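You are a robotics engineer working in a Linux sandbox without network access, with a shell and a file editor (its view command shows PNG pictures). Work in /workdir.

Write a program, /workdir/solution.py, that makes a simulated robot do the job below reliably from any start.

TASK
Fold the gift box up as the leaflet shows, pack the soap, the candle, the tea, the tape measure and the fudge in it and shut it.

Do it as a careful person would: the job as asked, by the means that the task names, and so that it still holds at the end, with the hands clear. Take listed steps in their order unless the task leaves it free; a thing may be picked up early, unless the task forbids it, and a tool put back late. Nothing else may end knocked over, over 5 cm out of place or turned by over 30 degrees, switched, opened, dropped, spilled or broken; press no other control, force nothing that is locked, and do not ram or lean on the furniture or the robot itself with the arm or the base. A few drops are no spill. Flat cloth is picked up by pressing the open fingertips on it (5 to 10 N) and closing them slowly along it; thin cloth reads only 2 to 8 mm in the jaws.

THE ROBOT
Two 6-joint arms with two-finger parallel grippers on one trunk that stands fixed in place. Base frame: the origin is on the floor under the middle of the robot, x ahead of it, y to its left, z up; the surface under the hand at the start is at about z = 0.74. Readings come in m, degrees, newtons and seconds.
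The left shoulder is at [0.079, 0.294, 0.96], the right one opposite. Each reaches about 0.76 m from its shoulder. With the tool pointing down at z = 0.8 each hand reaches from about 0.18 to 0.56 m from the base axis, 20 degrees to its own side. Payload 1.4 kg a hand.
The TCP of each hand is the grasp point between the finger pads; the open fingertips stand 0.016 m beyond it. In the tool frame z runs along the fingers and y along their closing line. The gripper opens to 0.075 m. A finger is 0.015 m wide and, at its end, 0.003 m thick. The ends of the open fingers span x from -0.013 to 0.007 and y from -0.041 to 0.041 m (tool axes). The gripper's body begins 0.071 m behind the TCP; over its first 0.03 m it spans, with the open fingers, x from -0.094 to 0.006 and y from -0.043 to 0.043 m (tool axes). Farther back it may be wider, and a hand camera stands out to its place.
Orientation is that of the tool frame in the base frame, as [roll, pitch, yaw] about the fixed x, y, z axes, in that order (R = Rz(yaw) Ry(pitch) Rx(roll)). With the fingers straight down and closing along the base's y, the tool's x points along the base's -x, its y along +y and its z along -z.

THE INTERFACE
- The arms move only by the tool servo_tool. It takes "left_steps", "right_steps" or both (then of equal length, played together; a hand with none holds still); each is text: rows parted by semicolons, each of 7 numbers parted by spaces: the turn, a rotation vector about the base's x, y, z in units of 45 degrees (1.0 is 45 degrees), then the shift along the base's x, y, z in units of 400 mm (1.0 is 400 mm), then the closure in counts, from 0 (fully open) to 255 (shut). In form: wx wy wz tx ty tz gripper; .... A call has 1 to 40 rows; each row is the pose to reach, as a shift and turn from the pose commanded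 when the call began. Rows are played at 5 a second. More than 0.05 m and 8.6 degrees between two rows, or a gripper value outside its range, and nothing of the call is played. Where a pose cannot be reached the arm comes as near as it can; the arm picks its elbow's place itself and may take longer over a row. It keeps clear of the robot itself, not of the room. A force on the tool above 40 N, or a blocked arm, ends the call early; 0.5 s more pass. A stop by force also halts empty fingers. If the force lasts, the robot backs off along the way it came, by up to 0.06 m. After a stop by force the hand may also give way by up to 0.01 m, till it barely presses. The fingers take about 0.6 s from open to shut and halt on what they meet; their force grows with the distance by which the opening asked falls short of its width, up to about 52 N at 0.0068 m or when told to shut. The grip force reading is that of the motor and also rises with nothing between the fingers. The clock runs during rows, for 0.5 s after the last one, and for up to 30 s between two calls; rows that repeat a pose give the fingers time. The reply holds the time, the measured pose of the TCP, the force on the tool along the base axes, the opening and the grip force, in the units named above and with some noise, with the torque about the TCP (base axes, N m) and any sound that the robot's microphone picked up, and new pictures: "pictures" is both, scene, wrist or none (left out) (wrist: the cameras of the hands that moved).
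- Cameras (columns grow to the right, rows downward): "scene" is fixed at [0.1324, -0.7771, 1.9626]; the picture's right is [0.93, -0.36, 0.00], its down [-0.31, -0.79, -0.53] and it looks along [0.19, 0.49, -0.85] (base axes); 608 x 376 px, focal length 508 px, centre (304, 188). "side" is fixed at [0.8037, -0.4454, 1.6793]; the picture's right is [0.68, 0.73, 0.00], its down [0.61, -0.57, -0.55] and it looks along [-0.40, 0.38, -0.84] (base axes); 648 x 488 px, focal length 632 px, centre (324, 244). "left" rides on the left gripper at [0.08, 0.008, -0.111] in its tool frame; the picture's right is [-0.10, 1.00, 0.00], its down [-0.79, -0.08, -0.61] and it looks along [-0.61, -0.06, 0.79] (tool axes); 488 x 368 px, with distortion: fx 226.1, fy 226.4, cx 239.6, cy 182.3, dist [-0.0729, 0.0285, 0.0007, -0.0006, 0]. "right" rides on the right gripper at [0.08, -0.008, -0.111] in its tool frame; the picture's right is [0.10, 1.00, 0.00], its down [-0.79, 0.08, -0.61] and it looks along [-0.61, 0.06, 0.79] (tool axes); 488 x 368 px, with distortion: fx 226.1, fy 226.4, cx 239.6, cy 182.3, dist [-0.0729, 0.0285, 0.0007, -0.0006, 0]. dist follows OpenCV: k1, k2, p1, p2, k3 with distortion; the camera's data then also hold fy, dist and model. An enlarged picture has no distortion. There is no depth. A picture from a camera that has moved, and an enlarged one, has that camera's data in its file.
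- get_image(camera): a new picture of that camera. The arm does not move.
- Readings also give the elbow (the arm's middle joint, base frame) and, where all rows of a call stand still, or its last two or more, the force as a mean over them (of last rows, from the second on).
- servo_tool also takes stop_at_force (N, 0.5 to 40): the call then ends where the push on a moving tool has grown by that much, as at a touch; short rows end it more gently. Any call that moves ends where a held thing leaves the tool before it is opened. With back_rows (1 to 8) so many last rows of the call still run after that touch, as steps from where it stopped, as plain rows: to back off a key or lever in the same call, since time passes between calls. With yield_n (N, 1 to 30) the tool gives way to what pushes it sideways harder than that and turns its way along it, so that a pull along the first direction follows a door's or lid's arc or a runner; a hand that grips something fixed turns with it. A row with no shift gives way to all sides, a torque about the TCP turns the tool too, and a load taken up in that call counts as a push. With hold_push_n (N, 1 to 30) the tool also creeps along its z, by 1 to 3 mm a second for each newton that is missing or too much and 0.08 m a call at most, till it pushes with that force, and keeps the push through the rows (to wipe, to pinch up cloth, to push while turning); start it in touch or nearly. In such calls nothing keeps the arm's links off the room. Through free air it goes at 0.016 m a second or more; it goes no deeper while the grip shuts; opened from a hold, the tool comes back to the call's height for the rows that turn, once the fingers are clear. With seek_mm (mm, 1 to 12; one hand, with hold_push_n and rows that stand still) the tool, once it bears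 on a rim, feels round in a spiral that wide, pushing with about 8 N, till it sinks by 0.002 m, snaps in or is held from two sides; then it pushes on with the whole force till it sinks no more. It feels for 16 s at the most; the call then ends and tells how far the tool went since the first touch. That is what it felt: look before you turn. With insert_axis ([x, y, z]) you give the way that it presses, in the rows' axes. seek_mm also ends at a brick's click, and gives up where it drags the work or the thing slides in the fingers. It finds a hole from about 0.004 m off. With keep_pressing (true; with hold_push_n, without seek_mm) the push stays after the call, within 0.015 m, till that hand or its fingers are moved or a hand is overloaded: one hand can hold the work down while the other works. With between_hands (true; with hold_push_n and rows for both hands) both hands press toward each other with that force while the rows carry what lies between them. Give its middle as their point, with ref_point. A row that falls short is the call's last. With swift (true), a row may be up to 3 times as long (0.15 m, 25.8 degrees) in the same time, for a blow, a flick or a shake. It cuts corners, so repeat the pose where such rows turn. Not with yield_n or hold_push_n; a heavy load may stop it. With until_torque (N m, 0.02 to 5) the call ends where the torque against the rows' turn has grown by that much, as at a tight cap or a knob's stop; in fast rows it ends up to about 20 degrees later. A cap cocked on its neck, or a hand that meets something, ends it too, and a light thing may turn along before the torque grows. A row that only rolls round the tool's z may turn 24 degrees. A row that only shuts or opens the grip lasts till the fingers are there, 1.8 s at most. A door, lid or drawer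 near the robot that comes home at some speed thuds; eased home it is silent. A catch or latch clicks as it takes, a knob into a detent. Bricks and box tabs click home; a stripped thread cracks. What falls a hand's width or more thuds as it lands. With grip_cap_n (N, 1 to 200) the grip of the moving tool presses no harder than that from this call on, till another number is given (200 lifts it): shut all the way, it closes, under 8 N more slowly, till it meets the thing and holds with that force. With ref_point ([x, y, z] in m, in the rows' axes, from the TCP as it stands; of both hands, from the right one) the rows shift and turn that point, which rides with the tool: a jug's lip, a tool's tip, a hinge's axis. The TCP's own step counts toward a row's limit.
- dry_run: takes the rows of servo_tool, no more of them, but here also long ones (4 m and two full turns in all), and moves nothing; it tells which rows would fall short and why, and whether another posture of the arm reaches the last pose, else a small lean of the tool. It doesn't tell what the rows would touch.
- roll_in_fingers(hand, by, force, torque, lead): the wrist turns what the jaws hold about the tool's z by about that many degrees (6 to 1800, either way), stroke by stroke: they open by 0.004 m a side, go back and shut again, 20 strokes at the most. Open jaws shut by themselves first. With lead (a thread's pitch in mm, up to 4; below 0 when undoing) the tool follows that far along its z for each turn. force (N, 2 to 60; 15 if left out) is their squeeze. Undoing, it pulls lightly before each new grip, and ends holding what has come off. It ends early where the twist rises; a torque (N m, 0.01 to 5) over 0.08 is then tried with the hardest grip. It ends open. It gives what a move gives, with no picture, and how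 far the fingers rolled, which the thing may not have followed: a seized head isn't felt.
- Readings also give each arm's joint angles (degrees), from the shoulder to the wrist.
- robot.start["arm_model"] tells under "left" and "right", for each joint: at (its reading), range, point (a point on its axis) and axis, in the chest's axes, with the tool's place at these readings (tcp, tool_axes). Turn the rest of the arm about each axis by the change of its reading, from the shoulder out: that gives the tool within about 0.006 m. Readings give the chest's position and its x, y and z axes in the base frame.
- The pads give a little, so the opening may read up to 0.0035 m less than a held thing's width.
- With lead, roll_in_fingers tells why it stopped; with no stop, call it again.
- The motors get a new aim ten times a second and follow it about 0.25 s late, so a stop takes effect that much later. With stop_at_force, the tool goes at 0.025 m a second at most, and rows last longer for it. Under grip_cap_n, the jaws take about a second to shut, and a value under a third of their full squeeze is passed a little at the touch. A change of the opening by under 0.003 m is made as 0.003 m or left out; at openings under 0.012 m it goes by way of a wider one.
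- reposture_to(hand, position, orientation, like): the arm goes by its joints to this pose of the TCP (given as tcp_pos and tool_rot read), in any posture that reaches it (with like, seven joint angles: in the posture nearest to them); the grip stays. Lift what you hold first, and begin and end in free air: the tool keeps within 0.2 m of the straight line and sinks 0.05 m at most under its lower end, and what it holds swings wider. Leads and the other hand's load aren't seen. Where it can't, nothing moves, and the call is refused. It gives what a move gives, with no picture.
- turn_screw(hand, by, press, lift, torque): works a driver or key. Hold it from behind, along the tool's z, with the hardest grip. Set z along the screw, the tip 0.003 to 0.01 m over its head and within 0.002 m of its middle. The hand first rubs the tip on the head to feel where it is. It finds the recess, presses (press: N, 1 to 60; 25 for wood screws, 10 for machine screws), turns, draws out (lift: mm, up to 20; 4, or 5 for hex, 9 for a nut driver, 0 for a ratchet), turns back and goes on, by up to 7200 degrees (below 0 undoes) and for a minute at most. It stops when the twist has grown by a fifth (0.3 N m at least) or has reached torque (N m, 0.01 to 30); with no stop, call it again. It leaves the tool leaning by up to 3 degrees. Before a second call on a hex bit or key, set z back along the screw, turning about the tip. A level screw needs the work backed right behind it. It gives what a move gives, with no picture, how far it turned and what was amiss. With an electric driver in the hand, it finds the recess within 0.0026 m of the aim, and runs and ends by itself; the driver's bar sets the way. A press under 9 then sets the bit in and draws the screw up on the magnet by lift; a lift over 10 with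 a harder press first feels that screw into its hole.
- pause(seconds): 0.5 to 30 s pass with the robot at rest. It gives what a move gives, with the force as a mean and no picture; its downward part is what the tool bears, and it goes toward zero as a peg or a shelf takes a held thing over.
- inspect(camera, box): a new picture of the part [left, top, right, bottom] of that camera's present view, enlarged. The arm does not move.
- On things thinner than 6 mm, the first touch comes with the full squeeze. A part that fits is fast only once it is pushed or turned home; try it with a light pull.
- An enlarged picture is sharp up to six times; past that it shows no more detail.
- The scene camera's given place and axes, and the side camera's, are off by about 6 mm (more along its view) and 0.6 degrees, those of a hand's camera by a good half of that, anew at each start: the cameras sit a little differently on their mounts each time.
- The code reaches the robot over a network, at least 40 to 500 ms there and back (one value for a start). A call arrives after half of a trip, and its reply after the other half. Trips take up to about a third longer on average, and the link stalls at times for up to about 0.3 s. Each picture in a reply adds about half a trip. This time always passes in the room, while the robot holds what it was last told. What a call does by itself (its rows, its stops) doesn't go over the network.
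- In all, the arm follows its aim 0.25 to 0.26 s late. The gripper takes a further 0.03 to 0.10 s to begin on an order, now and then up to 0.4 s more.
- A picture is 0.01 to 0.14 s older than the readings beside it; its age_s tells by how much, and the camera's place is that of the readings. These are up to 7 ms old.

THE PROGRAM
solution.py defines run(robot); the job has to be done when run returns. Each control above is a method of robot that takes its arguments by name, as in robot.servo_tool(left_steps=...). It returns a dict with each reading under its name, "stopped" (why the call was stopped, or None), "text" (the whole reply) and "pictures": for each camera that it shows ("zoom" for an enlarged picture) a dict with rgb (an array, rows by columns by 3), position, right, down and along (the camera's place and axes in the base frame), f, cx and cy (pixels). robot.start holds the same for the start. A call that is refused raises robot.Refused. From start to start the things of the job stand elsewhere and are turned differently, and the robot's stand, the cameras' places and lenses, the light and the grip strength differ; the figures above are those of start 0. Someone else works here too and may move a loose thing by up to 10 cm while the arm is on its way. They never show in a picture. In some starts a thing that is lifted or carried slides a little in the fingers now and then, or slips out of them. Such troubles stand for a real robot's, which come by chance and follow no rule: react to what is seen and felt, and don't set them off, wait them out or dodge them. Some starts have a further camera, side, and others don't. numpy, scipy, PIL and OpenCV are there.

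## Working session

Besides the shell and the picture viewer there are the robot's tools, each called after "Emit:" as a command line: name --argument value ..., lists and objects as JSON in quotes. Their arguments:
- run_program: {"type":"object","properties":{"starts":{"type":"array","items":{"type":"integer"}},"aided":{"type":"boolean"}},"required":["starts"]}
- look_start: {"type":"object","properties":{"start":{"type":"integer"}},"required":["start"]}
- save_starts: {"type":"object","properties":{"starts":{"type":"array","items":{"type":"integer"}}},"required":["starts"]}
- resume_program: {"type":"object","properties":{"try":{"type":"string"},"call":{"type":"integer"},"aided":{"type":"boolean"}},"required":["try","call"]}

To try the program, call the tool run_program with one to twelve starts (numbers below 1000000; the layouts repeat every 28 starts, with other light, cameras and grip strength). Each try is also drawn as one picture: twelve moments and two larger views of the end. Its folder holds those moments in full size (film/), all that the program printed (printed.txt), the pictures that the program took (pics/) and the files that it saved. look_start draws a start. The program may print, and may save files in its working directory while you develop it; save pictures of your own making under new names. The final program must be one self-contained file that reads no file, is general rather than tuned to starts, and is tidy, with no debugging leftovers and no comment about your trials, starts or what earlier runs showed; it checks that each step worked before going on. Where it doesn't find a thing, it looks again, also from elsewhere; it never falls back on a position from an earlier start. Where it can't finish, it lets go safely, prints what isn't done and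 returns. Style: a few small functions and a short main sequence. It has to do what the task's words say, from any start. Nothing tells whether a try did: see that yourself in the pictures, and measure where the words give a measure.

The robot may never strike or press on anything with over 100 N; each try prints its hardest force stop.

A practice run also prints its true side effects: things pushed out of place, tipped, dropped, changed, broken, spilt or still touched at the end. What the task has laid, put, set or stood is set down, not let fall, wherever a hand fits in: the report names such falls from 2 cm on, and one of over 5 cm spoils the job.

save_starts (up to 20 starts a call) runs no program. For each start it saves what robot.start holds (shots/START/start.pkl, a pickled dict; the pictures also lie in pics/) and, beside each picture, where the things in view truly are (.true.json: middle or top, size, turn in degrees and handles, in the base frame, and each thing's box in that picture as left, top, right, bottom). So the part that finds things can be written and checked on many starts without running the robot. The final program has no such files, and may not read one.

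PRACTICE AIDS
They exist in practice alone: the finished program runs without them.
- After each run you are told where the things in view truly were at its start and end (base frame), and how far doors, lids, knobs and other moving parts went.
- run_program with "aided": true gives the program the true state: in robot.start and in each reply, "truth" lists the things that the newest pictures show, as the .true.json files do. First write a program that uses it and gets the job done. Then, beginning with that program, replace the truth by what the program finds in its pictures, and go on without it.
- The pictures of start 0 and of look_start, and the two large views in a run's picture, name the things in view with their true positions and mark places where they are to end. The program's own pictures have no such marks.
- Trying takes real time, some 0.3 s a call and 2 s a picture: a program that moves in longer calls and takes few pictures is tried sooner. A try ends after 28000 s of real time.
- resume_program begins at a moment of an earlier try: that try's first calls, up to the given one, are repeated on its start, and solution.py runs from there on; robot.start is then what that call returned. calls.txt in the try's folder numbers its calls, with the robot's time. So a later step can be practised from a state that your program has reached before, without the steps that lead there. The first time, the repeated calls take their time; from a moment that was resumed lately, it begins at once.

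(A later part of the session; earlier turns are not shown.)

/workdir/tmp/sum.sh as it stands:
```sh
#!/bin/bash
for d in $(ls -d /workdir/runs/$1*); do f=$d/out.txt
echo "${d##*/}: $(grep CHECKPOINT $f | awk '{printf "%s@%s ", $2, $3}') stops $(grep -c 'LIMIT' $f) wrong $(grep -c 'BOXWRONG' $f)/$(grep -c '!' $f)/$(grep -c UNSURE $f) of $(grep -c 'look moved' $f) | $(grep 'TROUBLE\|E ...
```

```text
truly, at the start (base frame, m): gift box middle [0.401, 0.141, 0.741], turned -175.0 degrees; soap middle [0.341, 0.383, 0.75], turned 49.0 degrees; gift box inside top [0.402, 0.14, 0.743], turned -175.0 degrees; candle middle [0.473, 0.549, 0.75], turned -160.0 degrees; tea middle [0.447, 0.423, 0.75], turned 102.0 degrees; tape measure middle [0.409, -0.384, 0.749], turned 166.0 degrees; fudge middle [0.347, -0.302, 0.75], turned 177.0 degrees; gift box inner wall middle [0.388, 0.313, 0.741], turned to 0.0 degrees (shut 90.0, open 0.0); gift box wall top middle [0.39, 0.285, 0.741], turned to -0.0 degrees (shut 90.0, open 0.0); gift box front wall middle [0.392, 0.257, 0.741], turned to -0.0 degrees (shut 90.0, open 0.0); gift box right front ear middle [0.281, 0.25, 0.741], turned to -0.0 degrees (shut 90.0, open 0.0); gift box left front ear middle [0.503, 0.267, 0.741], turned to -0.0 degrees (shut 90.0, open 0.0); gift box right side middle [0.291, 0.133, 0.741], turned to 0.0 degrees (shut 90.0, open 0.0); gift box left side middle [0.512, 0.15, 0.741], turned to 0.0 degrees (shut 90.0, open 0.0); gift box lid flap middle [0.428, -0.191, 0.741], turned to 0.0 degrees (shut 90.0, open 0.0); gift box back wall middle [0.411, 0.026, 0.741], turned to -0.0 degrees (shut 90.0, open 0.0)
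truly, at the end (base frame, m): gift box middle [0.391, -0.065, 0.741], turned -133.0 degrees; soap middle [0.398, 0.492, 0.75], turned 30.0 degrees; gift box inside top [0.393, -0.066, 0.743], turned -133.0 degrees; candle middle [0.473, 0.549, 0.75], turned -160.0 degrees; tea middle [0.323, 0.55, 0.75], turned 59.0 degrees; tape measure middle [0.305, -0.504, 0.749], turned -30.0 degrees; fudge middle [0.402, -0.508, 0.75], turned 149.0 degrees; gift box right back ear middle [0.408, -0.163, 0.766], turned to 109.6 degrees (shut 90.0, open 0.0); gift box front wall middle [0.306, 0.014, 0.741], turned to -0.1 degrees (shut 90.0, open 0.0); gift box wall top middle [0.285, 0.033, 0.741], turned to 0.4 degrees (shut 90.0, open 0.0); gift box left front ear middle [0.385, 0.029, 0.766], turned to 131.5 degrees (shut 90.0, open 0.0); gift box inner wall middle [0.265, 0.051, 0.742], turned to -0.0 degrees (shut 90.0, open 0.0); gift box back wall middle [0.477, -0.144, 0.741], turned to 0.0 degrees (shut 90.0, open 0.0); gift box right side middle [0.332, -0.129, 0.766], turned to 89.2 degrees (shut 90.0, open 0.0); gift box right front ear middle [0.287, -0.047, 0.766], turned to 89.9 degrees (shut 90.0, open 0.0); gift box left side middle [0.45, -0.001, 0.766], turned to 88.9 degrees (shut 90.0, open 0.0)
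truly, parts that move: gift box inner wall turns from 90 (shut) to 0 (open) degrees: 0 at the start, -0.1 to 0 on the way, -0 at the end; gift box wall top turns from 90 (shut) to 0 (open) degrees: -0 at the start, -0.2 to 0.4 on the way, 0.4 at the end; gift box front wall turns from 90 (shut) to 0 (open) degrees: -0 at the start, -0.1 to 1.2 on the way, -0.1 at the end; gift box right front ear turns from 90 (shut) to 0 (open) degrees: -0 at the start, -31.9 to 160.7 on the way, 89.9 at the end; gift box left front ear turns from 90 (shut) to 0 (open) degrees: -0 at the start, -23.5 to 159.6 on the way, 131.5 at the end; gift box right side turns from 90 (shut) to 0 (open) degrees: 0 at the start, 0 to 149.8 on the way, 89.2 at the end; gift box left side turns from 90 (shut) to 0 (open) degrees: 0 at the start, 0 to 146.8 on the way, 88.9 at the end; gift box lid flap turns from 90 (shut) to 0 (open) degrees: 0 at the start, 0 to 0 on the way, 0 at the end

start 33: the program ran to its end; ended at 346 s after 166 calls; force stops 1, the hardest at 40 N; side effects: none; picture: runs/084_start33/film.png
truly, at the start (base frame, m): gift box middle [0.519, -0.098, 0.741], turned -17.0 degrees; soap middle [0.387, 0.142, 0.75], turned -124.0 degrees; gift box inside top [0.52, -0.096, 0.743], turned -17.0 degrees; candle middle [0.553, 0.358, 0.75], turned 23.0 degrees; tea middle [0.772, 0.263, 0.75], turned -95.0 degrees; tape measure middle [0.445, -0.361, 0.749], turned 173.0 degrees; fudge middle [0.471, -0.449, 0.75], turned -72.0 degrees; gift box left front ear middle [0.379, -0.178, 0.741], turned to -0.0 degrees (shut 90.0, open 0.0); gift box wall top middle [0.478, -0.236, 0.741], turned to -0.0 degrees (shut 90.0, open 0.0); gift box inner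 wall middle [0.47, -0.262, 0.741], turned to 0.0 degrees (shut 90.0, open 0.0); gift box front wall middle [0.486, -0.209, 0.741], turned to -0.0 degrees (shut 90.0, open 0.0); gift box left side middle [0.413, -0.066, 0.741], turned to 0.0 degrees (shut 90.0, open 0.0); gift box right front ear middle [0.592, -0.242, 0.741], turned to -0.0 degrees (shut 90.0, open 0.0); gift box left back ear middle [0.446, 0.045, 0.741], turned to 0.0 degrees (shut 90.0, open 0.0); gift box right side middle [0.626, -0.13, 0.741], turned to 0.0 degrees (shut 90.0, open 0.0); gift box back wall middle [0.553, 0.014, 0.741], turned to -0.0 degrees (shut 90.0, open 0.0)
truly, at the end (base frame, m): gift box middle [0.519, -0.098, 0.741], turned -17.0 degrees; soap middle [0.457, 0.561, 0.75], turned 31.0 degrees; gift box inside top [0.52, -0.096, 0.743], turned -17.0 degrees; candle middle [0.354, 0.56, 0.75], turned 19.0 degrees; tea middle [0.736, 0.268, 0.75], turned -94.0 degrees; tape measure middle [0.45, -0.553, 0.749], turned -30.0 degrees; fudge middle [0.36, -0.55, 0.75], turned -29.0 degrees; gift box lid flap middle [0.615, 0.222, 0.741], turned to 0.0 degrees (shut 90.0, open 0.0); gift box right lid wing middle [0.682, 0.094, 0.741], turned to 0.0 degrees (shut 90.0, open 0.0); gift box lid middle [0.584, 0.12, 0.741], turned to 0.0 degrees (shut 90.0, open 0.0); gift box left lid wing middle [0.489, 0.152, 0.741], turned to 0.0 degrees (shut 90.0, open 0.0); gift box back wall middle [0.553, 0.014, 0.741], turned to -0.0 degrees (shut 90.0, open 0.0); gift box right back ear middle [0.659, -0.019, 0.741], turned to 0.0 degrees (shut 90.0, open 0.0); gift box left back ear middle [0.446, 0.045, 0.741], turned to 0.0 degrees (shut 90.0, open 0.0); leaflet middle [0.873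, -0.048, 0.873], turned -89.0 degrees; gift box right side middle [0.626, -0.13, 0.741], turned to 0.0 degrees (shut 90.0, open 0.0)
truly, parts that move: gift box left front ear turns from 90 (shut) to 0 (open) degrees: -0 at the start, -0 to -0 on the way, -0 at the end; gift box wall top turns from 90 (shut) to 0 (open) degrees: -0 at the start, -0 to -0 on the way, -0 at the end; gift box inner wall turns from 90 (shut) to 0 (open) degrees: 0 at the start, 0 to 0 on the way, 0 at the end; gift box front wall turns from 90 (shut) to 0 (open) degrees: -0 at the start, -0 to -0 on the way, -0 at the end; gift box left side turns from 90 (shut) to 0 (open) degrees: 0 at the start, 0 to 0 on the way, 0 at the end; gift box right front ear turns from 90 (shut) to 0 (open) degrees: -0 at the start, -0 to -0 on the way, -0 at the end; gift box left back ear turns from 90 (shut) to 0 (open) degrees: 0 at the start, 0 to 0 on the way, 0 at the end; gift box right side turns from 90 (shut) to 0 (open) degrees: 0 at the start, 0 to 0 on the way, 0 at the end

start 7: the program ran to its end; ended at 1302 s after 516 calls; force stops 1, the hardest at 40 N; side effects: gift box front is still touched; gift box left back ear is still touched; picture: runs/084_start7/film.png
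truly, at the start (base frame, m): gift box middle [0.442, 0.101, 0.741], turned -4.0 degrees; soap middle [0.36, 0.45, 0.75], turned 153.0 degrees; gift box inside top [0.443, 0.103, 0.743], turned -4.0 degrees; candle middle [0.269, 0.243, 0.75], turned -145.0 degrees; tea middle [0.62, 0.418, 0.75], turned 2.0 degrees; tape measure middle [0.436, -0.398, 0.749], turned 7.0 degrees; fudge middle [0.495, -0.316, 0.75], turned -62.0 degrees; gift box left back ear middle [0.341, 0.225, 0.741], turned to 0.0 degrees (shut 90.0, open 0.0); gift box left side middle [0.332, 0.11, 0.741], turned to 0.0 degrees (shut 90.0, open 0.0); gift box back wall middle [0.452, 0.217, 0.741], turned to -0.0 degrees (shut 90.0, open 0.0); gift box left lid wing middle [0.36, 0.339, 0.741], turned to 0.0 degrees (shut 90.0, open 0.0); gift box lid middle [0.46, 0.327, 0.741], turned to 0.0 degrees (shut 90.0, open 0.0); gift box left front ear middle [0.323, -0.008, 0.741], turned to -0.0 degrees (shut 90.0, open 0.0); gift box right back ear middle [0.562, 0.208, 0.741], turned to 0.0 degrees (shut 90.0, open 0.0); gift box front wall middle [0.433, -0.015, 0.741], turned to -0.0 degrees (shut 90.0, open 0.0); gift box right side middle [0.553, 0.092, 0.741], turned to 0.0 degrees (shut 90.0, open 0.0)
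truly, at the end (base frame, m): gift box middle [0.341, -0.023, 0.741], turned -31.0 degrees; soap middle [0.258, 0.559, 0.75], turned -119.0 degrees; gift box inside top [0.342, -0.021, 0.743], turned -31.0 degrees; candle middle [0.437, 0.564, 0.75], turned 11.0 degrees; tea middle [0.349, 0.564, 0.75], turned 31.0 degrees; fudge middle [0.382, -0.519, 0.75], turned -29.0 degrees; gift box left back ear middle [0.325, 0.074, 0.767], turned to 118.0 degrees (shut 90.0, open 0.0); gift box front wall middle [0.282, -0.123, 0.741], turned to -0.0 degrees (shut 90.0, open 0.0); gift box wall top middle [0.268, -0.147, 0.741], turned to 0.3 degrees (shut 90.0, open 0.0); gift box right front ear middle [0.348, -0.129, 0.769], turned to 91.2 degrees (shut 90.0, open 0.0); gift box inner wall middle [0.254, -0.171, 0.742], turned to -0.1 degrees (shut 90.0, open 0.0); gift box back wall middle [0.4, 0.077, 0.741], turned to 0.0 degrees (shut 90.0, open 0.0); gift box left side middle [0.266, 0.021, 0.766], turned to 88.7 degrees (shut 90.0, open 0.0); gift box left front ear middle [0.246, -0.07, 0.767], turned to 89.2 degrees (shut 90.0, open 0.0); gift box right back ear middle [0.438, 0.021, 0.769], turned to 92.8 degrees (shut 90.0, open 0.0); gift box right side middle [0.418, -0.068, 0.766], turned to 83.9 degrees (shut 90.0, open 0.0)
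truly, parts that move: gift box left back ear turns from 90 (shut) to 0 (open) degrees: 0 at the start, -36 to 118 on the way, 118 at the end; gift box left side turns from 90 (shut) to 0 (open) degrees: 0 at the start, 0 to 150.7 on the way, 88.7 at the end; gift box back wall turns from 90 (shut) to 0 (open) degrees: -0 at the start, -3 to 0.3 on the way, 0 at the end; gift box left lid wing turns from 90 (shut) to 0 (open) degrees: 0 at the start, 0 to 0.4 on the way, 0.4 at the end; gift box lid turns from 90 (shut) to 0 (open) degrees: 0 at the start, -0.4 to 2.4 on the way, -0.1 at the end; gift box left front ear turns from 90 (shut) to 0 (open) degrees: -0 at the start, -35.6 to 160.4 on the way, 89.2 at the end; gift box right back ear turns from 90 (shut) to 0 (open) degrees: 0 at the start, -19.5 to 161.7 on the way, 92.8 at the end; gift box front wall turns from 90 (shut) to 0 (open) degrees: -0 at the start, -2.4 to 1 on the way, -0 at the end

start 9: the program ran to its end; ended at 846 s after 361 calls; force stops 0; side effects: gift box right back ear is still touched; picture: runs/084_start9/film.png
truly, at the start (base frame, m): gift box middle [0.444, 0.094, 0.741], turned -162.0 degrees; soap middle [0.428, 0.338, 0.75], turned -156.0 degrees; gift box inside top [0.445, 0.092, 0.743], turned -162.0 degrees; candle middle [0.647, 0.34, 0.75], turned -106.0 degrees; tea middle [0.467, 0.443, 0.75], turned -174.0 degrees; tape measure middle [0.32, -0.241, 0.749], turned -99.0 degrees; fudge middle [0.573, -0.307, 0.75], turned 162.0 degrees; gift box right back ear middle [0.375, -0.051, 0.741], turned to 0.0 degrees (shut 90.0, open 0.0); gift box right side middle [0.339, 0.059, 0.741], turned to 0.0 degrees (shut 90.0, open 0.0);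 gift box right lid wing middle [0.42, -0.157, 0.741], turned to 0.0 degrees (shut 90.0, open 0.0); gift box right front ear middle [0.302, 0.17, 0.741], turned to -0.0 degrees (shut 90.0, open 0.0); gift box back wall middle [0.481, -0.017, 0.741], turned to -0.0 degrees (shut 90.0, open 0.0); gift box lid middle [0.515, -0.122, 0.741], turned to 0.0 degrees (shut 90.0, open 0.0); gift box front wall middle [0.408, 0.204, 0.741], turned to -0.0 degrees (shut 90.0, open 0.0); gift box wall top middle [0.399, 0.231, 0.741], turned to -0.0 degrees (shut 90.0, open 0.0); gift box inner wall middle [0.391, 0.257, 0.741], turned to 0.0 degrees (shut 90.0, open 0.0)
truly, at the end (base frame, m): gift box middle [0.376, -0.033, 0.742], turned -133.0 degrees; soap middle [0.346, 0.461, 0.75], turned -151.0 degrees; gift box inside top [0.378, -0.034, 0.743], turned -133.0 degrees; candle middle [0.427, 0.55, 0.75], turned 6.0 degrees; tea middle [0.322, 0.553, 0.75], turned -120.0 degrees; tape measure middle [0.416, -0.561, 0.749], turned -30.0 degrees; fudge middle [0.311, -0.559, 0.75], turned 119.0 degrees; gift box right back ear middle [0.392, -0.131, 0.767], turned to 110.2 degrees (shut 90.0, open 0.0); gift box left front ear middle [0.354, 0.071, 0.77], turned to 91.7 degrees (shut 90.0, open 0.0); gift box front wall middle [0.291, 0.047, 0.742], turned to -0.0 degrees (shut 90.0, open 0.0); gift box wall top middle [0.271, 0.066, 0.742], turned to 0.4 degrees (shut 90.0, open 0.0); gift box back wall middle [0.461, -0.112, 0.742], turned to 0.0 degrees (shut 90.0, open 0.0); gift box inner wall middle [0.251, 0.084, 0.742], turned to -0.0 degrees (shut 90.0, open 0.0); gift box right side middle [0.317, -0.097, 0.766], turned to 88.8 degrees (shut 90.0, open 0.0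); gift box right front ear middle [0.272, -0.014, 0.767], turned to 88.3 degrees (shut 90.0, open 0.0); gift box left side middle [0.438, 0.033, 0.766], turned to 82.6 degrees (shut 90.0, open 0.0)
truly, parts that move: gift box right back ear turns from 90 (shut) to 0 (open) degrees: 0 at the start, -3.8 to 110.2 on the way, 110.2 at the end; gift box right side turns from 90 (shut) to 0 (open) degrees: 0 at the start, 0 to 136.4 on the way, 88.8 at the end; gift box right lid wing turns from 90 (shut) to 0 (open) degrees: 0 at the start, 0 to 0.2 on the way, 0.2 at the end; gift box right front ear turns from 90 (shut) to 0 (open) degrees: -0 at the start, -3.8 to 159.8 on the way, 88.3 at the end; gift box back wall turns from 90 (shut) to 0 (open) degrees: -0 at the start, -4.4 to 0.4 on the way, 0 at the end; gift box lid turns from 90 (shut) to 0 (open) degrees: 0 at the start, 0 to 3.8 on the way, 0.1 at the end; gift box front wall turns from 90 (shut) to 0 (open) degrees: -0 at the start, -0 to 1 on the way, -0 at the end; gift box wall top turns from 90 (shut) to 0 (open) degrees: -0 at the start, -0.1 to 0.4 on the way, 0.4 at the end

start 10: the program ran to its end; ended at 1084 s after 401 calls; force stops 4, the hardest at 40 N; side effects: gift box left back ear is still touched; picture: runs/084_start10/film.png
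truly, at the start (base frame, m): gift box middle [0.531, 0.075, 0.741], turned 153.0 degrees; soap middle [0.416, 0.338, 0.75], turned 52.0 degrees; gift box inside top [0.53, 0.073, 0.743], turned 153.0 degrees; candle middle [0.667, 0.327, 0.75], turned -81.0 degrees; tea middle [0.563, 0.348, 0.75], turned -1.0 degrees; tape measure middle [0.517, -0.313, 0.749], turned -168.0 degrees; fudge middle [0.736, -0.309, 0.75], turned 160.0 degrees; gift box right lid wing middle [0.335, -0.083, 0.741], turned to 0.0 degrees (shut 90.0, open 0.0); gift box lid middle [0.426, -0.127, 0.741], turned to 0.0 degrees (shut 90.0, open 0.0); gift box right side middle [0.432, 0.126, 0.741], turned to 0.0 degrees (shut 90.0, open 0.0); gift box lid flap middle [0.377, -0.221, 0.741], turned to 0.0 degrees (shut 90.0, open 0.0); gift box right front ear middle [0.486, 0.23, 0.741], turned to -0.0 degrees (shut 90.0, open 0.0); gift box right back ear middle [0.379, 0.023, 0.741], turned to 0.0 degrees (shut 90.0, open 0.0); gift box back wall middle [0.477, -0.028, 0.741], turned to -0.0 degrees (shut 90.0, open 0.0); gift box left lid wing middle [0.514, -0.176, 0.741], turned to 0.0 degrees (shut 90.0, open 0.0); gift box front wall middle [0.584, 0.178, 0.741], turned to -0.0 degrees (shut 90.0, open 0.0)
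truly, at the end (base frame, m): gift box middle [0.476, -0.012, 0.742], turned 124.0 degrees; soap middle [0.513, 0.557, 0.75], turned 30.0 degrees; gift box inside top [0.475, -0.013, 0.743], turned 124.0 degrees; candle middle [0.433, 0.468, 0.75], turned -59.0 degrees; tea middle [0.407, 0.557, 0.75], turned 29.0 degrees; tape measure middle [0.403, -0.56, 0.749], turned -24.0 degrees; fudge middle [0.496, -0.56, 0.75], turned 150.0 degrees; gift box left back ear middle [0.435, -0.114, 0.769], turned to 84.4 degrees (shut 90.0, open 0.0); gift box back wall middle [0.38, -0.077, 0.742], turned to 0.0 degrees (shut 90.0, open 0.0); gift box right front ear middle [0.522, 0.089, 0.766], turned to 76.0 degrees (shut 90.0, open 0.0); gift box right side middle [0.428, 0.059, 0.766], turned to 90.1 degrees (shut 90.0, open 0.0); gift box right back ear middle [0.371, -0.012, 0.766], turned to 93.2 degrees (shut 90.0, open 0.0); gift box left side middle [0.526, -0.086, 0.766], turned to 84.3 degrees (shut 90.0, open 0.0); gift box front wall middle [0.572, 0.053, 0.742], turned to 0.1 degrees (shut 90.0, open 0.0); gift box wall top middle [0.595, 0.069, 0.742], turned to -0.2 degrees (shut 90.0, open 0.0); gift box lid middle [0.288, -0.14, 0.741], turned to -0.1 degrees (shut 90.0, open 0.0)
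truly, parts that move: gift box right lid wing turns from 90 (shut) to 0 (open) degrees: 0 at the start, 0 to 1.1 on the way, 0.8 at the end; gift box lid turns from 90 (shut) to 0 (open) degrees: 0 at the start, -0.1 to 0.2 on the way, -0.1 at the end; gift box right side turns from 90 (shut) to 0 (open) degrees: 0 at the start, 0 to 152.6 on the way, 90.1 at the end; gift box lid flap turns from 90 (shut) to 0 (open) degrees: 0 at the start, 0 to 0.8 on the way, 0.6 at the end; gift box right front ear turns from 90 (shut) to 0 (open) degrees: -0 at the start, -42.3 to 161.2 on the way, 76 at the end; gift box right back ear turns from 90 (shut) to 0 (open) degrees: 0 at the start, -42.7 to 163.3 on the way, 93.2 at the end; gift box back wall turns from 90 (shut) to 0 (open) degrees: -0 at the start, -0.5 to 0.4 on the way, 0 at the end; gift box left lid wing turns from 90 (shut) to 0 (open) degrees: 0 at the start, 0 to 0.5 on the way, 0.3 at the end

start 12: the program ran to its end; ended at 1392 s after 580 calls; force stops 3, the hardest at 40 N; side effects: none; picture: runs/084_start12/film.png
truly, at the start (base frame, m): gift box middle [0.378, 0.173, 0.741], turned 176.0 degrees; soap middle [0.385, 0.411, 0.75], turned -7.0 degrees; gift box inside top [0.378, 0.171, 0.743], turned 176.0 degrees; candle middle [0.35, 0.537, 0.75], turned -155.0 degrees; tea middle [0.618, 0.366, 0.75], turned -90.0 degrees; tape measure middle [0.419, -0.335, 0.749], turned 119.0 degrees; fudge middle [0.597, -0.349, 0.75], turned 56.0 degrees; gift box right front ear middle [0.276, 0.299, 0.741], turned to -0.0 degrees (shut 90.0, open 0.0); gift box right lid wing middle [0.26, -0.049, 0.741], turned to 0.0 degrees (shut 90.0, open 0.0); gift box right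 back ear middle [0.258, 0.066, 0.741], turned to 0.0 degrees (shut 90.0, open 0.0); gift box front wall middle [0.386, 0.289, 0.741], turned to -0.0 degrees (shut 90.0, open 0.0); gift box wall top middle [0.388, 0.317, 0.741], turned to -0.0 degrees (shut 90.0, open 0.0); gift box inner wall middle [0.39, 0.344, 0.741], turned to 0.0 degrees (shut 90.0, open 0.0); gift box lid middle [0.361, -0.054, 0.741], turned to 0.0 degrees (shut 90.0, open 0.0); gift box back wall middle [0.369, 0.057, 0.741], turned to -0.0 degrees (shut 90.0, open 0.0); gift box right side middle [0.267, 0.181, 0.741], turned to 0.0 degrees (shut 90.0, open 0.0)
truly, at the end (base frame, m): gift box middle [0.367, 0.065, 0.741], turned 148.0 degrees; soap middle [0.447, 0.55, 0.75], turned 29.0 degrees; gift box inside top [0.367, 0.063, 0.743], turned 148.0 degrees; candle middle [0.35, 0.537, 0.75], turned -155.0 degrees; tea middle [0.274, 0.462, 0.75], turned 166.0 degrees; tape measure middle [0.351, -0.508, 0.749], turned 149.0 degrees; fudge middle [0.258, -0.504, 0.75], turned -1.0 degrees; gift box inner wall middle [0.423, 0.153, 0.8], turned to 69.9 degrees (shut 90.0, open 0.0); gift box wall top middle [0.433, 0.169, 0.783], turned to 24.1 degrees (shut 90.0, open 0.0); gift box front wall middle [0.425, 0.156, 0.761], turned to 50.6 degrees (shut 90.0, open 0.0); gift box left front ear middle [0.464, 0.108, 0.767], turned to 89.7 degrees (shut 90.0, open 0.0); gift box right front ear middle [0.365, 0.171, 0.768], turned to 88.5 degrees (shut 90.0, open 0.0); gift box left back ear middle [0.372, -0.041, 0.767], turned to 93.2 degrees (shut 90.0, open 0.0); gift box right back ear middle [0.269, 0.022, 0.768], turned to 90.2 degrees (shut 90.0, open 0.0); gift box left side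 middle [0.441, 0.018, 0.766], turned to 87.7 degrees (shut 90.0, open 0.0); gift box right side middle [0.293, 0.112, 0.766], turned to 86.4 degrees (shut 90.0, open 0.0)
truly, parts that move: gift box right front ear turns from 90 (shut) to 0 (open) degrees: -0 at the start, -26.1 to 161.3 on the way, 88.5 at the end; gift box right lid wing turns from 90 (shut) to 0 (open) degrees: 0 at the start, 0 to 0.2 on the way, 0.2 at the end; gift box right back ear turns from 90 (shut) to 0 (open) degrees: 0 at the start, -26.5 to 163.2 on the way, 90.2 at the end; gift box front wall turns from 90 (shut) to 0 (open) degrees: -0 at the start, -1.4 to 90.7 on the way, 50.6 at the end; gift box wall top turns from 90 (shut) to 0 (open) degrees: -0 at the start, -2.1 to 97.4 on the way, 24.1 at the end; gift box inner wall turns from 90 (shut) to 0 (open) degrees: 0 at the start, -0.6 to 122.7 on the way, 69.9 at the end; gift box lid turns from 90 (shut) to 0 (open) degrees: 0 at the start, -0.2 to 2.8 on the way, 0.1 at the end; gift box back wall turns from 90 (shut) to 0 (open) degrees: -0 at the start, -3.5 to 0.3 on the way, 0.2 at the end

start 4: the program ran to its end; ended at 993 s after 395 calls; force stops 1, the hardest at 40 N; side effects: gift box front is still touched; gift box right back ear is still touched; gift box left front ear is still touched; picture: runs/084_start4/film.png
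truly, at the start (base frame, m): gift box middle [0.444, 0.082, 0.741], turned -149.0 degrees; soap middle [0.673, 0.398, 0.75], turned -88.0 degrees; gift box inside top [0.445, 0.08, 0.743], turned -149.0 degrees; candle middle [0.528, 0.436, 0.75], turned 18.0 degrees; tea middle [0.317, 0.33, 0.75], turned -117.0 degrees; tape measure middle [0.51, -0.372, 0.749], turned 36.0 degrees; fudge middle [0.316, -0.167, 0.75], turned 99.0 degrees; gift box right side middle [0.349, 0.024, 0.741], turned to -0.0 degrees (shut 90.0, open 0.0); gift box right back ear middle [0.409, -0.075, 0.741], turned to 0.0 degrees (shut 90.0, open 0.0); gift box right front ear middle [0.289, 0.125, 0.741], turned to -0.0 degrees (shut 90.0, open 0.0); gift box back wall middle [0.505, -0.018, 0.741], turned to 0.0 degrees (shut 90.0, open 0.0); gift box right lid wing middle [0.477, -0.168, 0.741], turned to 0.0 degrees (shut 90.0, open 0.0); gift box front wall middle [0.384, 0.181, 0.741], turned to -0.0 degrees (shut 90.0, open 0.0); gift box wall top middle [0.37, 0.205, 0.741], turned to 0.0 degrees (shut 90.0, open 0.0); gift box inner wall middle [0.356, 0.229, 0.741], turned to 0.0 degrees (shut 90.0, open 0.0); gift box lid middle [0.562, -0.113, 0.741], turned to -0.0 degrees (shut 90.0, open 0.0)
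truly, at the end (base frame, m): gift box middle [0.378, -0.074, 0.741], turned -131.0 degrees; soap middle [0.486, 0.567, 0.75], turned -169.0 degrees; gift box inside top [0.379, -0.075, 0.743], turned -131.0 degrees; candle middle [0.303, 0.562, 0.75], turned 99.0 degrees; tea middle [0.395, 0.565, 0.75], turned -149.0 degrees; tape measure middle [0.324, -0.521, 0.749], turned -28.0 degrees; fudge middle [0.417, -0.52, 0.75], turned 151.0 degrees; gift box right back ear middle [0.399, -0.173, 0.767], turned to 104.5 degrees (shut 90.0, open 0.0); gift box front wall middle [0.29, 0.002, 0.741], turned to -0.1 degrees (shut 90.0, open 0.0); gift box wall top middle [0.269, 0.02, 0.741], turned to 0.4 degrees (shut 90.0, open 0.0); gift box left front ear middle [0.369, 0.02, 0.766], turned to 132.9 degrees (shut 90.0, open 0.0); gift box inner wall middle [0.248, 0.038, 0.742], turned to 0.0 degrees (shut 90.0, open 0.0); gift box back wall middle [0.465, -0.15, 0.741], turned to 0.0 degrees (shut 90.0, open 0.0); gift box right front ear middle [0.273, -0.06, 0.767], turned to 89.6 degrees (shut 90.0, open 0.0); gift box right side middle [0.321, -0.14, 0.766], turned to 88.6 degrees (shut 90.0, open 0.0); gift box left side middle [0.435, -0.009, 0.766], turned to 89.5 degrees (shut 90.0, open 0.0)
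truly, parts that move: gift box right side turns from 90 (shut) to 0 (open) degrees: -0 at the start, -0 to 150.2 on the way, 88.6 at the end; gift box right back ear turns from 90 (shut) to 0 (open) degrees: 0 at the start, -33.7 to 104.5 on the way, 104.5 at the end; gift box right front ear turns from 90 (shut) to 0 (open) degrees: -0 at the start, -33.3 to 160.5 on the way, 89.6 at the end; gift box back wall turns from 90 (shut) to 0 (open) degrees: 0 at the start, -1.6 to 0.3 on the way, 0 at the end; gift box right lid wing turns from 90 (shut) to 0 (open) degrees: 0 at the start, 0 to 0.1 on the way, 0.1 at the end; gift box front wall turns from 90 (shut) to 0 (open) degrees: -0 at the start, -0.1 to 0.5 on the way, -0.1 at the end; gift box wall top turns from 90 (shut) to 0 (open) degrees: 0 at the start, -0.2 to 0.4 on the way, 0.4 at the end; gift box inner wall turns from 90 (shut) to 0 (open) degrees: 0 at the start, -0.1 to 0 on the way, 0 at the end

start 6: the program ran to its end; ended at 717 s after 315 calls; force stops 0; side effects: gift box back is still touched; gift box right front ear is still touched; picture: runs/084_start6/film.png
truly, at the start (base frame, m): gift box middle [0.475, 0.12, 0.741], turned 156.0 degrees; soap middle [0.416, 0.468, 0.75], turned -36.0 degrees; gift box inside top [0.474, 0.118, 0.743], turned 156.0 degrees; candle middle [0.592, 0.562, 0.75], turned -60.0 degrees; tea middle [0.753, 0.336, 0.75], turned 39.0 degrees; tape measure middle [0.434, -0.286, 0.749], turned -128.0 degrees; fudge middle [0.572, -0.341, 0.75], turned 95.0 degrees; gift box lid flap middle [0.341, -0.186, 0.741], turned to 0.0 degrees (shut 90.0, open 0.0); gift box left lid wing middle [0.475, -0.132, 0.741], turned to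 0.0 degrees (shut 90.0, open 0.0); gift box right front ear middle [0.42, 0.272, 0.741], turned to -0.0 degrees (shut 90.0, open 0.0); gift box lid middle [0.384, -0.088, 0.741], turned to 0.0 degrees (shut 90.0, open 0.0)
truly, at the end (base frame, m): gift box middle [0.424, -0.022, 0.742], turned 132.0 degrees; soap middle [0.467, 0.554, 0.75], turned 31.0 degrees; gift box inside top [0.423, -0.023, 0.743], turned 132.0 degrees; candle middle [0.363, 0.548, 0.75], turned 14.0 degrees; tea middle [0.427, 0.458, 0.75], turned 5.0 degrees; tape measure middle [0.452, -0.502, 0.749], turned -32.0 degrees; fudge middle [0.361, -0.501, 0.75], turned -30.0 degrees; gift box right front ear middle [0.446, 0.076, 0.766], turned to 103.7 degrees (shut 90.0, open 0.0); gift box back wall middle [0.337, -0.099, 0.741], turned to 0.0 degrees (shut 90.0, open 0.0); gift box left back ear middle [0.399, -0.168, 0.765], turned to -4.8 degrees (shut 90.0, open 0.0); gift box front wall middle [0.511, 0.056, 0.742], turned to 0.5 degrees (shut 90.0, open 0.0); gift box wall top middle [0.532, 0.074, 0.742], turned to -0.1 degrees (shut 90.0, open 0.0); gift box right side middle [0.366, 0.043, 0.766], turned to 89.7 degrees (shut 90.0, open 0.0); gift box inner wall middle [0.552, 0.092, 0.742], turned to -0.0 degrees (shut 90.0, open 0.0); gift box lid middle [0.254, -0.172, 0.741], turned to 0.1 degrees (shut 90.0, open 0.0); gift box right back ear middle [0.277, -0.029, 0.766], turned to -10.9 degrees (shut 90.0, open 0.0)
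truly, parts that move: gift box lid flap turns from 90 (shut) to 0 (open) degrees: 0 at the start, 0 to 0.3 on the way, 0.3 at the end; gift box left lid wing turns from 90 (shut) to 0 (open) degrees: 0 at the start, 0 to 0.2 on the way, 0.2 at the end; gift box right front ear turns from 90 (shut) to 0 (open) degrees: -0 at the start, -29.8 to 103.7 on the way, 103.7 at the end; gift box lid turns from 90 (shut) to 0 (open) degrees: 0 at the start, -0.6 to 0.1 on the way, 0.1 at the end; gift box right side turns from 90 (shut) to 0 (open) degrees: 0 at the start, 0 to 149.3 on the way, 89.7 at the end; gift box front wall turns from 90 (shut) to 0 (open) degrees: -0 at the start, -0 to 0.7 on the way, 0.5 at the end; gift box wall top turns from 90 (shut) to 0 (open) degrees: -0 at the start, -0.1 to -0 on the way, -0.1 at the end; gift box inner wall turns from 90 (shut) to 0 (open) degrees: 0 at the start, 0 to 0 on the way, -0 at the end

start 8: the program ran to its end; ended at 714 s after 299 calls; force stops 1, the hardest at 40 N; side effects: gift box back is still touched; gift box lid is still touched; picture: runs/084_start8/film.png
truly, at the start (base frame, m): gift box middle [0.424, 0.001, 0.741], turned -173.0 degrees; soap middle [0.319, 0.248, 0.75], turned 177.0 degrees; gift box inside top [0.424, -0.001, 0.743], turned -173.0 degrees; candle middle [0.412, 0.268, 0.75], turned 73.0 degrees; tea middle [0.542, 0.242, 0.75], turned -84.0 degrees; tape measure middle [0.35, -0.38, 0.749], turned 42.0 degrees; fudge middle [0.391, -0.501, 0.75], turned 57.0 degrees; gift box right lid wing middle [0.353, -0.241, 0.741], turned to 0.0 degrees (shut 90.0, open 0.0); gift box right back ear middle [0.329, -0.128, 0.741], turned to 0.0 degrees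 (shut 90.0, open 0.0); gift box lid middle [0.453, -0.224, 0.741], turned to 0.0 degrees (shut 90.0, open 0.0); gift box back wall middle [0.439, -0.114, 0.741], turned to -0.0 degrees (shut 90.0, open 0.0); gift box right side middle [0.313, -0.013, 0.741], turned to 0.0 degrees (shut 90.0, open 0.0); gift box lid flap middle [0.467, -0.33, 0.741], turned to 0.0 degrees (shut 90.0, open 0.0); gift box left lid wing middle [0.554, -0.214, 0.741], turned to 0.0 degrees (shut 90.0, open 0.0); gift box left back ear middle [0.549, -0.099, 0.741], turned to 0.0 degrees (shut 90.0, open 0.0); gift box left side middle [0.534, 0.016, 0.741], turned to 0.0 degrees (shut 90.0, open 0.0)
truly, at the end (base frame, m): gift box middle [0.34, -0.033, 0.741], turned -153.0 degrees; soap middle [0.398, 0.561, 0.75], turned -150.0 degrees; gift box inside top [0.341, -0.034, 0.743], turned -153.0 degrees; candle middle [0.307, 0.557, 0.75], turned -102.0 degrees; tea middle [0.358, 0.47, 0.75], turned -150.0 degrees; tape measure middle [0.472, -0.551, 0.749], turned 151.0 degrees; fudge middle [0.391, -0.501, 0.75], turned 57.0 degrees; gift box back wall middle [0.393, -0.136, 0.741], turned to -0.0 degrees (shut 90.0, open 0.0); gift box left front ear middle [0.363, 0.084, 0.777], turned to 81.5 degrees (shut 90.0, open 0.0); gift box lid middle [0.444, -0.234, 0.741], turned to 0.1 degrees (shut 90.0, open 0.0); gift box front wall middle [0.287, 0.071, 0.742], turned to 0.2 degrees (shut 90.0, open 0.0); gift box wall top middle [0.274, 0.096, 0.742], turned to -0.0 degrees (shut 90.0, open 0.0); gift box right back ear middle [0.31, -0.178, 0.766], turned to -11.5 degrees (shut 90.0, open 0.0); gift box left back ear middle [0.481, -0.09, 0.763], turned to 0.1 degrees (shut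 90.0, open 0.0); gift box right front ear middle [0.247, 0.019, 0.768], turned to 89.1 degrees (shut 90.0, open 0.0); gift box left side middle [0.428, 0.013, 0.763], turned to 59.0 degrees (shut 90.0, open 0.0)
truly, parts that move: gift box right lid wing turns from 90 (shut) to 0 (open) degrees: 0 at the start, 0 to 0.2 on the way, 0.2 at the end; gift box right back ear turns from 90 (shut) to 0 (open) degrees: 0 at the start, -30.5 to 0.1 on the way, -11.5 at the end; gift box lid turns from 90 (shut) to 0 (open) degrees: 0 at the start, 0 to 1.2 on the way, 0.1 at the end; gift box back wall turns from 90 (shut) to 0 (open) degrees: -0 at the start, -1.5 to 1 on the way, -0 at the end; gift box right side turns from 90 (shut) to 0 (open) degrees: 0 at the start, 0 to 149.3 on the way, 86.1 at the end; gift box lid flap turns from 90 (shut) to 0 (open) degrees: 0 at the start, 0 to 0 on the way, 0 at the end; gift box left lid wing turns from 90 (shut) to 0 (open) degrees: 0 at the start, 0 to 0.2 on the way, 0.2 at the end; gift box left back ear turns from 90 (shut) to 0 (open) degrees: 0 at the start, 0 to 0.2 on the way, 0.1 at the end
```

```bash
cd /workdir; tmp/sum.sh 084; cat tmp/lg.sh; for s in 0 3 4; do echo == $s; tmp/lg.sh 084_start$s sides 150 | cut -c1-150 | tail -24; done
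```

```text
084_start0: survey@38 clear@108 sides@352  stops 1 wrong 0/2/0 of 28 | TROUBLE a move fell short
084_start1: survey@39 clear@119 sides@351  stops 2 wrong 0/1/0 of 23 | TROUBLE a move fell short
084_start10: survey@38 clear@110 sides@324  stops 4 wrong 0/4/0 of 27 | TROUBLE a move fell short
084_start12: survey@38 clear@97 sides@388 ears@492  stops 3 wrong 1/9/0 of 39 | TROUBLE the inner wall does not click in
084_start2: survey@38 clear@120 sides@335 ears@434 front@484 wings@659 pack@743 shut@782  stops 0 wrong 0/7/0 of 54 | 
084_start3: survey@38 clear@93 sides@349  stops 3 wrong 0/12/0 of 29 | TROUBLE a move fell short
084_start33: survey@38  stops 1 wrong 0/0/0 of 0 | TROUBLE stopped in row 9 (left hand): the force on the tool passed its limit at 40 N (the 
084_start4: survey@38 clear@123 sides@336  stops 1 wrong 0/5/0 of 23 | TROUBLE a move fell short
084_start6: survey@38 clear@112 sides@307  stops 0 wrong 0/2/0 of 18 | TROUBLE a move fell short
084_start7: survey@38 clear@118 sides@404  stops 1 wrong 0/4/0 of 33 | TROUBLE a move fell short
084_start8: survey@38 clear@94 sides@236  stops 1 wrong 0/1/0 of 21 | TROUBLE the ear LFE does not stay in
084_start9: survey@39 clear@109 sides@304  stops 0 wrong 0/6/0 of 22 | TROUBLE a move fell short
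#!/bin/bash
# lg.sh RUN FROM_STAGE [width]
sed -n "/CHECKPOINT $2/,\$p" /workdir/runs/$1*/out.txt | sed 's/ w 0.0 f [0-9]*//g; s/look moved/LK/; s/inside/in/; s/ fits / /; s/\[\([0-9]*\) [0-9]*s[ 0-9.]*\]/\1/; s/  */ /g' | grep -v '^ File\|^trying' | awk '/ LK |^spot|^drag|^lead|CHECK|TROUBLE/{if (l!="") print l; l=""; print; next} {l=l " ;" $0} END {print l}' | cut -c1-${3:-260}
== 0
CHECKPOINT sides 352
spot [0.415 0.136] 172 score 12.0 (here -99.0)
lead 11/11 by left 88,50,30
 ;355 led RS=86.6 | l 70,-94,26 d 4,-1,-5 F -1,1,-2 w 2.0 f 52
358 LK 4,-0,-0 407/10 err -1,-1,-0.2 RFE=-20.0(+3.5)
 ;359 pin at [(-0.03, 0.17, 0)]: [2.198 0.05 ]  ;365 holds RFE flip 1 | l 100,-129,23 d 1,1,-2 F 1,-0,0 w 17.2 f 0 | r -26,172,7 d 4,2,4 F 1,0,20 w 59
370 LK -0,1,-0 349/7 err -1,-1,-0.3 RFE=90.1(-2.5)
 ;373 holds LFE flip -1 | l -90,-130,21 d 3,2,-4 F -2,0,-1 w 17.2 f 0 | r -27,171,7 d 4,2,4 F 1,1,19 w 59.8 f 0 ;374 top BW=-4.3 LFE=138.1 LID=3.4 LS=
378 LK 3,1,1 260/4 err 0,0,-0.2 LFE=78.7(-0.8) BW=-0.1(+0.5) LID=0.1(-0.4)
spot [ 0.366 -0.103] -140 score 9.6 (here -99.0)
lead 11/11 by right 88,50,30
 ;382 led RS=87.1 | r 35,339,29 d 1,-1,-2 F -1,-3,-1 w 2.0 f 52
385 LK 1,1,-0 357/2 err -2,0,-0.1 RLW=0.7(-4.3)
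 ;385 pin at [(0, 0.17, 0)]: [3.955 0.057]  ;392 holds LFE flip 1 LFE=81.5 | l -39,-96,19 d 4,-2,-6 F -0,-1,3 w 2.4 f 22 | r 0,169,7 d 0,-1,4 F 1,-1,2
397 LK 2,0,-0 383/1 err 0,0,-0.4 LFE=91.0(-88.6)! LS=86.1(-0.8)
 ;401 pin at [(-0.03, -0.116, 0)]: [-22.535 -0.015]  ;407 holds RBE flip 1 BW=0.0 FW=-0.1 LFE=124.7 RS=89.1 | l -22,-117,5 d 8,-1,2 F 2,1,20 w 59.8 f 
TROUBLE a move fell short

== 3
spot [0.411 0.136] 172 score 12.0 (here -99.0)
lead 11/11 by left 88,50,30
 ;352 led RS=88.2 | l 94,-33,25 d 3,-3,-6 F -0,2,-1 w 1.9 f 60
355 LK 4,4,-0 492/7 err -1,0,0.8
 ;356 pin at [(-0.03, 0.17, 0)]: [2.208 0.052]  ;362 holds RFE flip 1 RFE=-13.7 | l 96,-132,22 d -1,-1,-3 F 1,0,2 w 2.6 f 19 | r -28,170,6 d 2,-0,3 F 
367 LK -0,0,-0 430/11 err -1,1,0.5 RFE=90.1(-91.7)!
 ;370 holds LFE flip -1 | l -87,-133,19 d 6,-1,-6 F -2,0,-2 w 26.2 f 0 | r -28,169,6 d 2,-1,3 F 2,1,17 w 59.8 f 0 ;371 top BW=-5.4 LFE=135.4 LID=4.3 |
375 LK 8,2,3 361/4 err 1,-0,0.7 LFE=76.9(+0.2) BW=-0.8(+0.2) LID=0.7(+0.0)
spot [ 0.392 -0.059] -132 score 12.0 (here -99.0)
lead 11/11 by right 87,50,30
 ; NOTE 377 stopped in row 2 (right hand): LIMIT at 40 N [-0.7, 0.0, 1.0] [0.5, -0.1, 3.5]
380 LK 0,-1,0 466/5 err 1,-0,0.8
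lead 11/11 by right 88,50,30
 ;384 led BW=0.4 RS=87.5 | r 4,292,28 d 2,1,-3 F -1,-1,-1 w 1.9 f 60
387 LK 3,1,-0 316/4 err 0,4,0.6 RFE=89.9(+3.1) LFE=76.8(+3.1)
 ;387 pin at [(0, 0.17, 0)]: [3.924 0.054]  ;393 holds LFE flip 1 LFE=80.7 | l -42,-97,26 d 1,-1,1 F -1,-3,0 w 2.6 f 20 | r 2,170,6 d 2,-0,3 F 0,-1,20
398 LK 0,0,-0 319/10 err 1,4,0.3 BW=-0.5(+0.5) LID=0.4(+0.2) LFE=90.6(-90.7)! RFE=89.9(+4.5)
 ;401 pin at [(-0.03, -0.116, 0)]: [-21.649 -0.013]  ;407 holds RBE flip 1 FW=-0.0 LFE=131.6 | l -27,-117,6 d 3,-1,3 F 0,-1,20 w 59.8 f 0 | r 96,130,2
TROUBLE a move fell short
 ; blank [1633. -746. 1604. -657. 1615.] ; cal scene 304 0 [ 0.5188 -0.1046 -16.958 ] wob [ 0. 0. -0.1 0. -0. 0. ] ; cal left 207 2 [ 0.5193 -0.1039 -
CHECKPOINT survey 38
 ;park fudge right 11.5 360,-560 ; sees 0.99 ;40 fudge moved 2,-0,-0 err 1,-4,-0 z 750 ;42 picked fudge | r 51,-351,4 d -2,1,-4 F -1,-0,3 w 35.8 f 7 ;
TROUBLE stopped in row 9 (left hand): the force on the tool passed its limit at 40 N (the readings are from after the stop); the commanded pose is now

== 4
CHECKPOINT sides 336
spot [0.399 0.111] 172 score 11.0 (here -99.0)
lead 11/11 by left 88,50,30
 ;339 led RS=87.5 | l 53,2,29 d 1,-1,-2 F -1,3,-1 w 2.0 f 58
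342 LK 3,-0,0 425/10 err 0,1,0.0
 ;343 pin at [(-0.03, 0.17, 0)]: [2.205 0.055]  ;349 holds RFE flip 1 | l 96,-130,24 d -1,0,-1 F 1,-1,-0 w 29.2 f 0 | r -25,164,7 d 5,-6,4 F 1,-3,19 w
354 LK -0,1,-0 387/12 err -0,1,-0.1 RFE=89.7(-90.9)! RS=87.9(-1.5)
 ;357 holds LFE flip -1 | l -96,-131,24 d 1,-0,-1 F -2,1,0 w 2.5 f 20 | r -25,164,7 d 5,-6,4 F 1,-2,20 w 59.6 f 0 ;358 top LFE=145.0 LS=87.9 | l -60,-
362 LK 3,2,1 347/1 err 0,2,-0.3 LFE=82.7(-1.8) RFE=89.6(-3.9)
spot [ 0.38 -0.084] -132 score 12.0 (here -99.0)
lead 11/11 by left 88,0,30
 ;367 led LS=87.0 RS=86.7 | l 41,266,28 d -0,0,-2 F 2,-4,0 w 2.0 f 58
370 LK 0,-2,-0 506/5 err 2,-3,0.0 LFE=82.6(-5.2)
 ;371 pin at [(0, 0.17, 0)]: [3.867 0.055]  ;378 holds LFE flip 1 LFE=77.5 | l -42,-94,24 d 1,4,-1 F -1,-1,1 w 2.3 f 33 | r -1,169,7 d -1,-1,4 F 1,-1,
383 LK -0,4,-0 425/14 err 2,1,0.0 LFE=91.8(-93.7)! RFE=89.6(-3.4)
 ;387 pin at [(-0.03, -0.116, 0)]: [-21.499 -0.013]  ;393 holds RBE flip 1 BW=-0.0 LFE=133.1 LS=89.8 | l -27,-117,6 d 3,-1,3 F 1,0,21 w 60.0 f 0 | r 9
TROUBLE a move fell short
```

View /workdir/runs/084_start2/film.png

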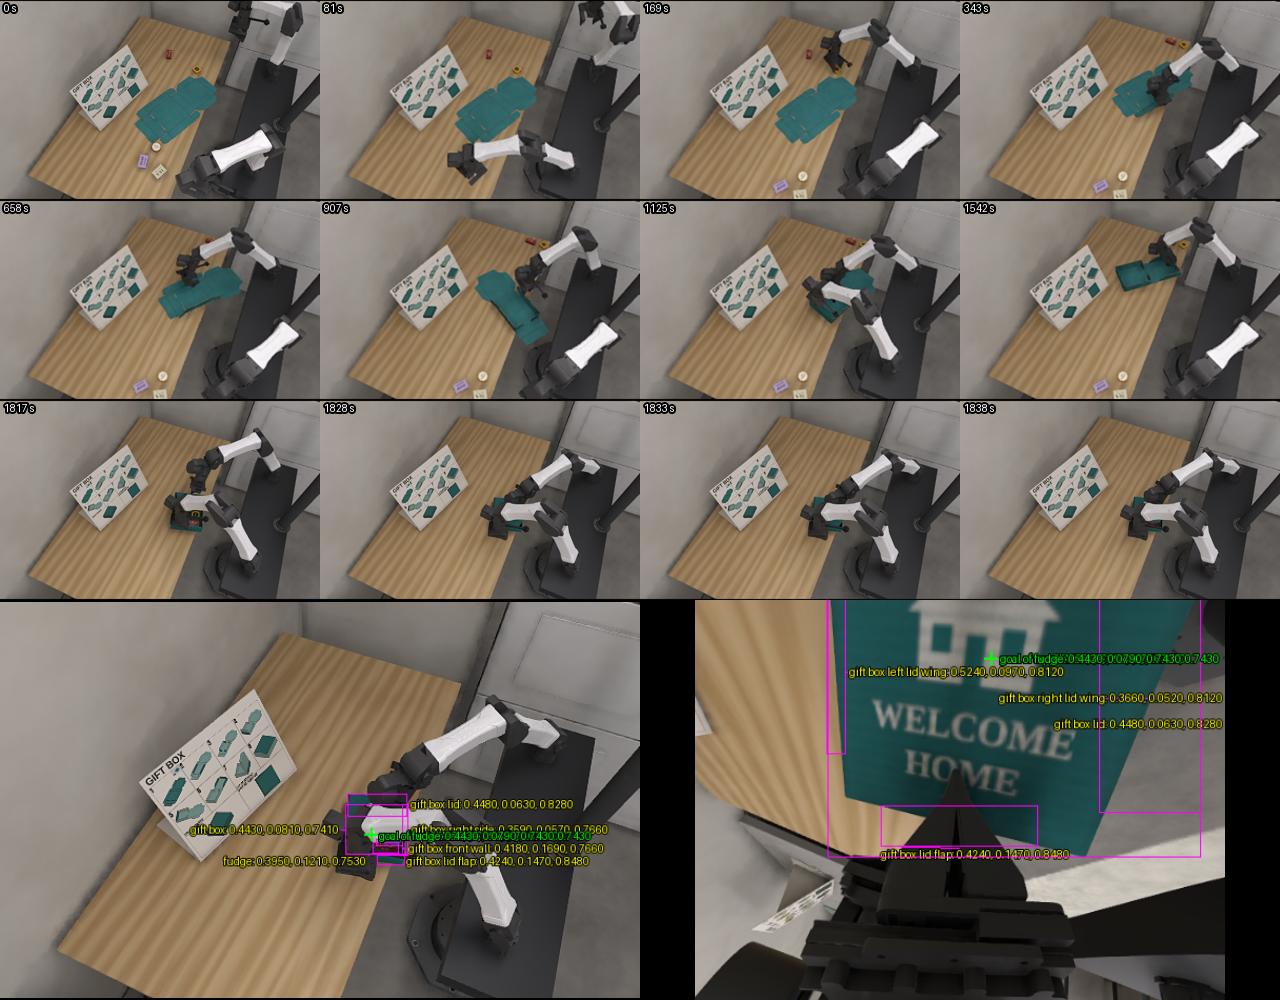

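```bash
cd /workdir; for s in 1 6 8 9 10 7; do echo == $s; tmp/lg.sh 084_start$s/ sides 1000 2>/dev/null | sed 's/ f [0-9]*//g; s/ F [-0-9,]*//g' | cut -c1-420 | tail -9; done 2>&1 | head -90
```

```text
== 1

== 6

== 8

== 9

== 10

== 7
```

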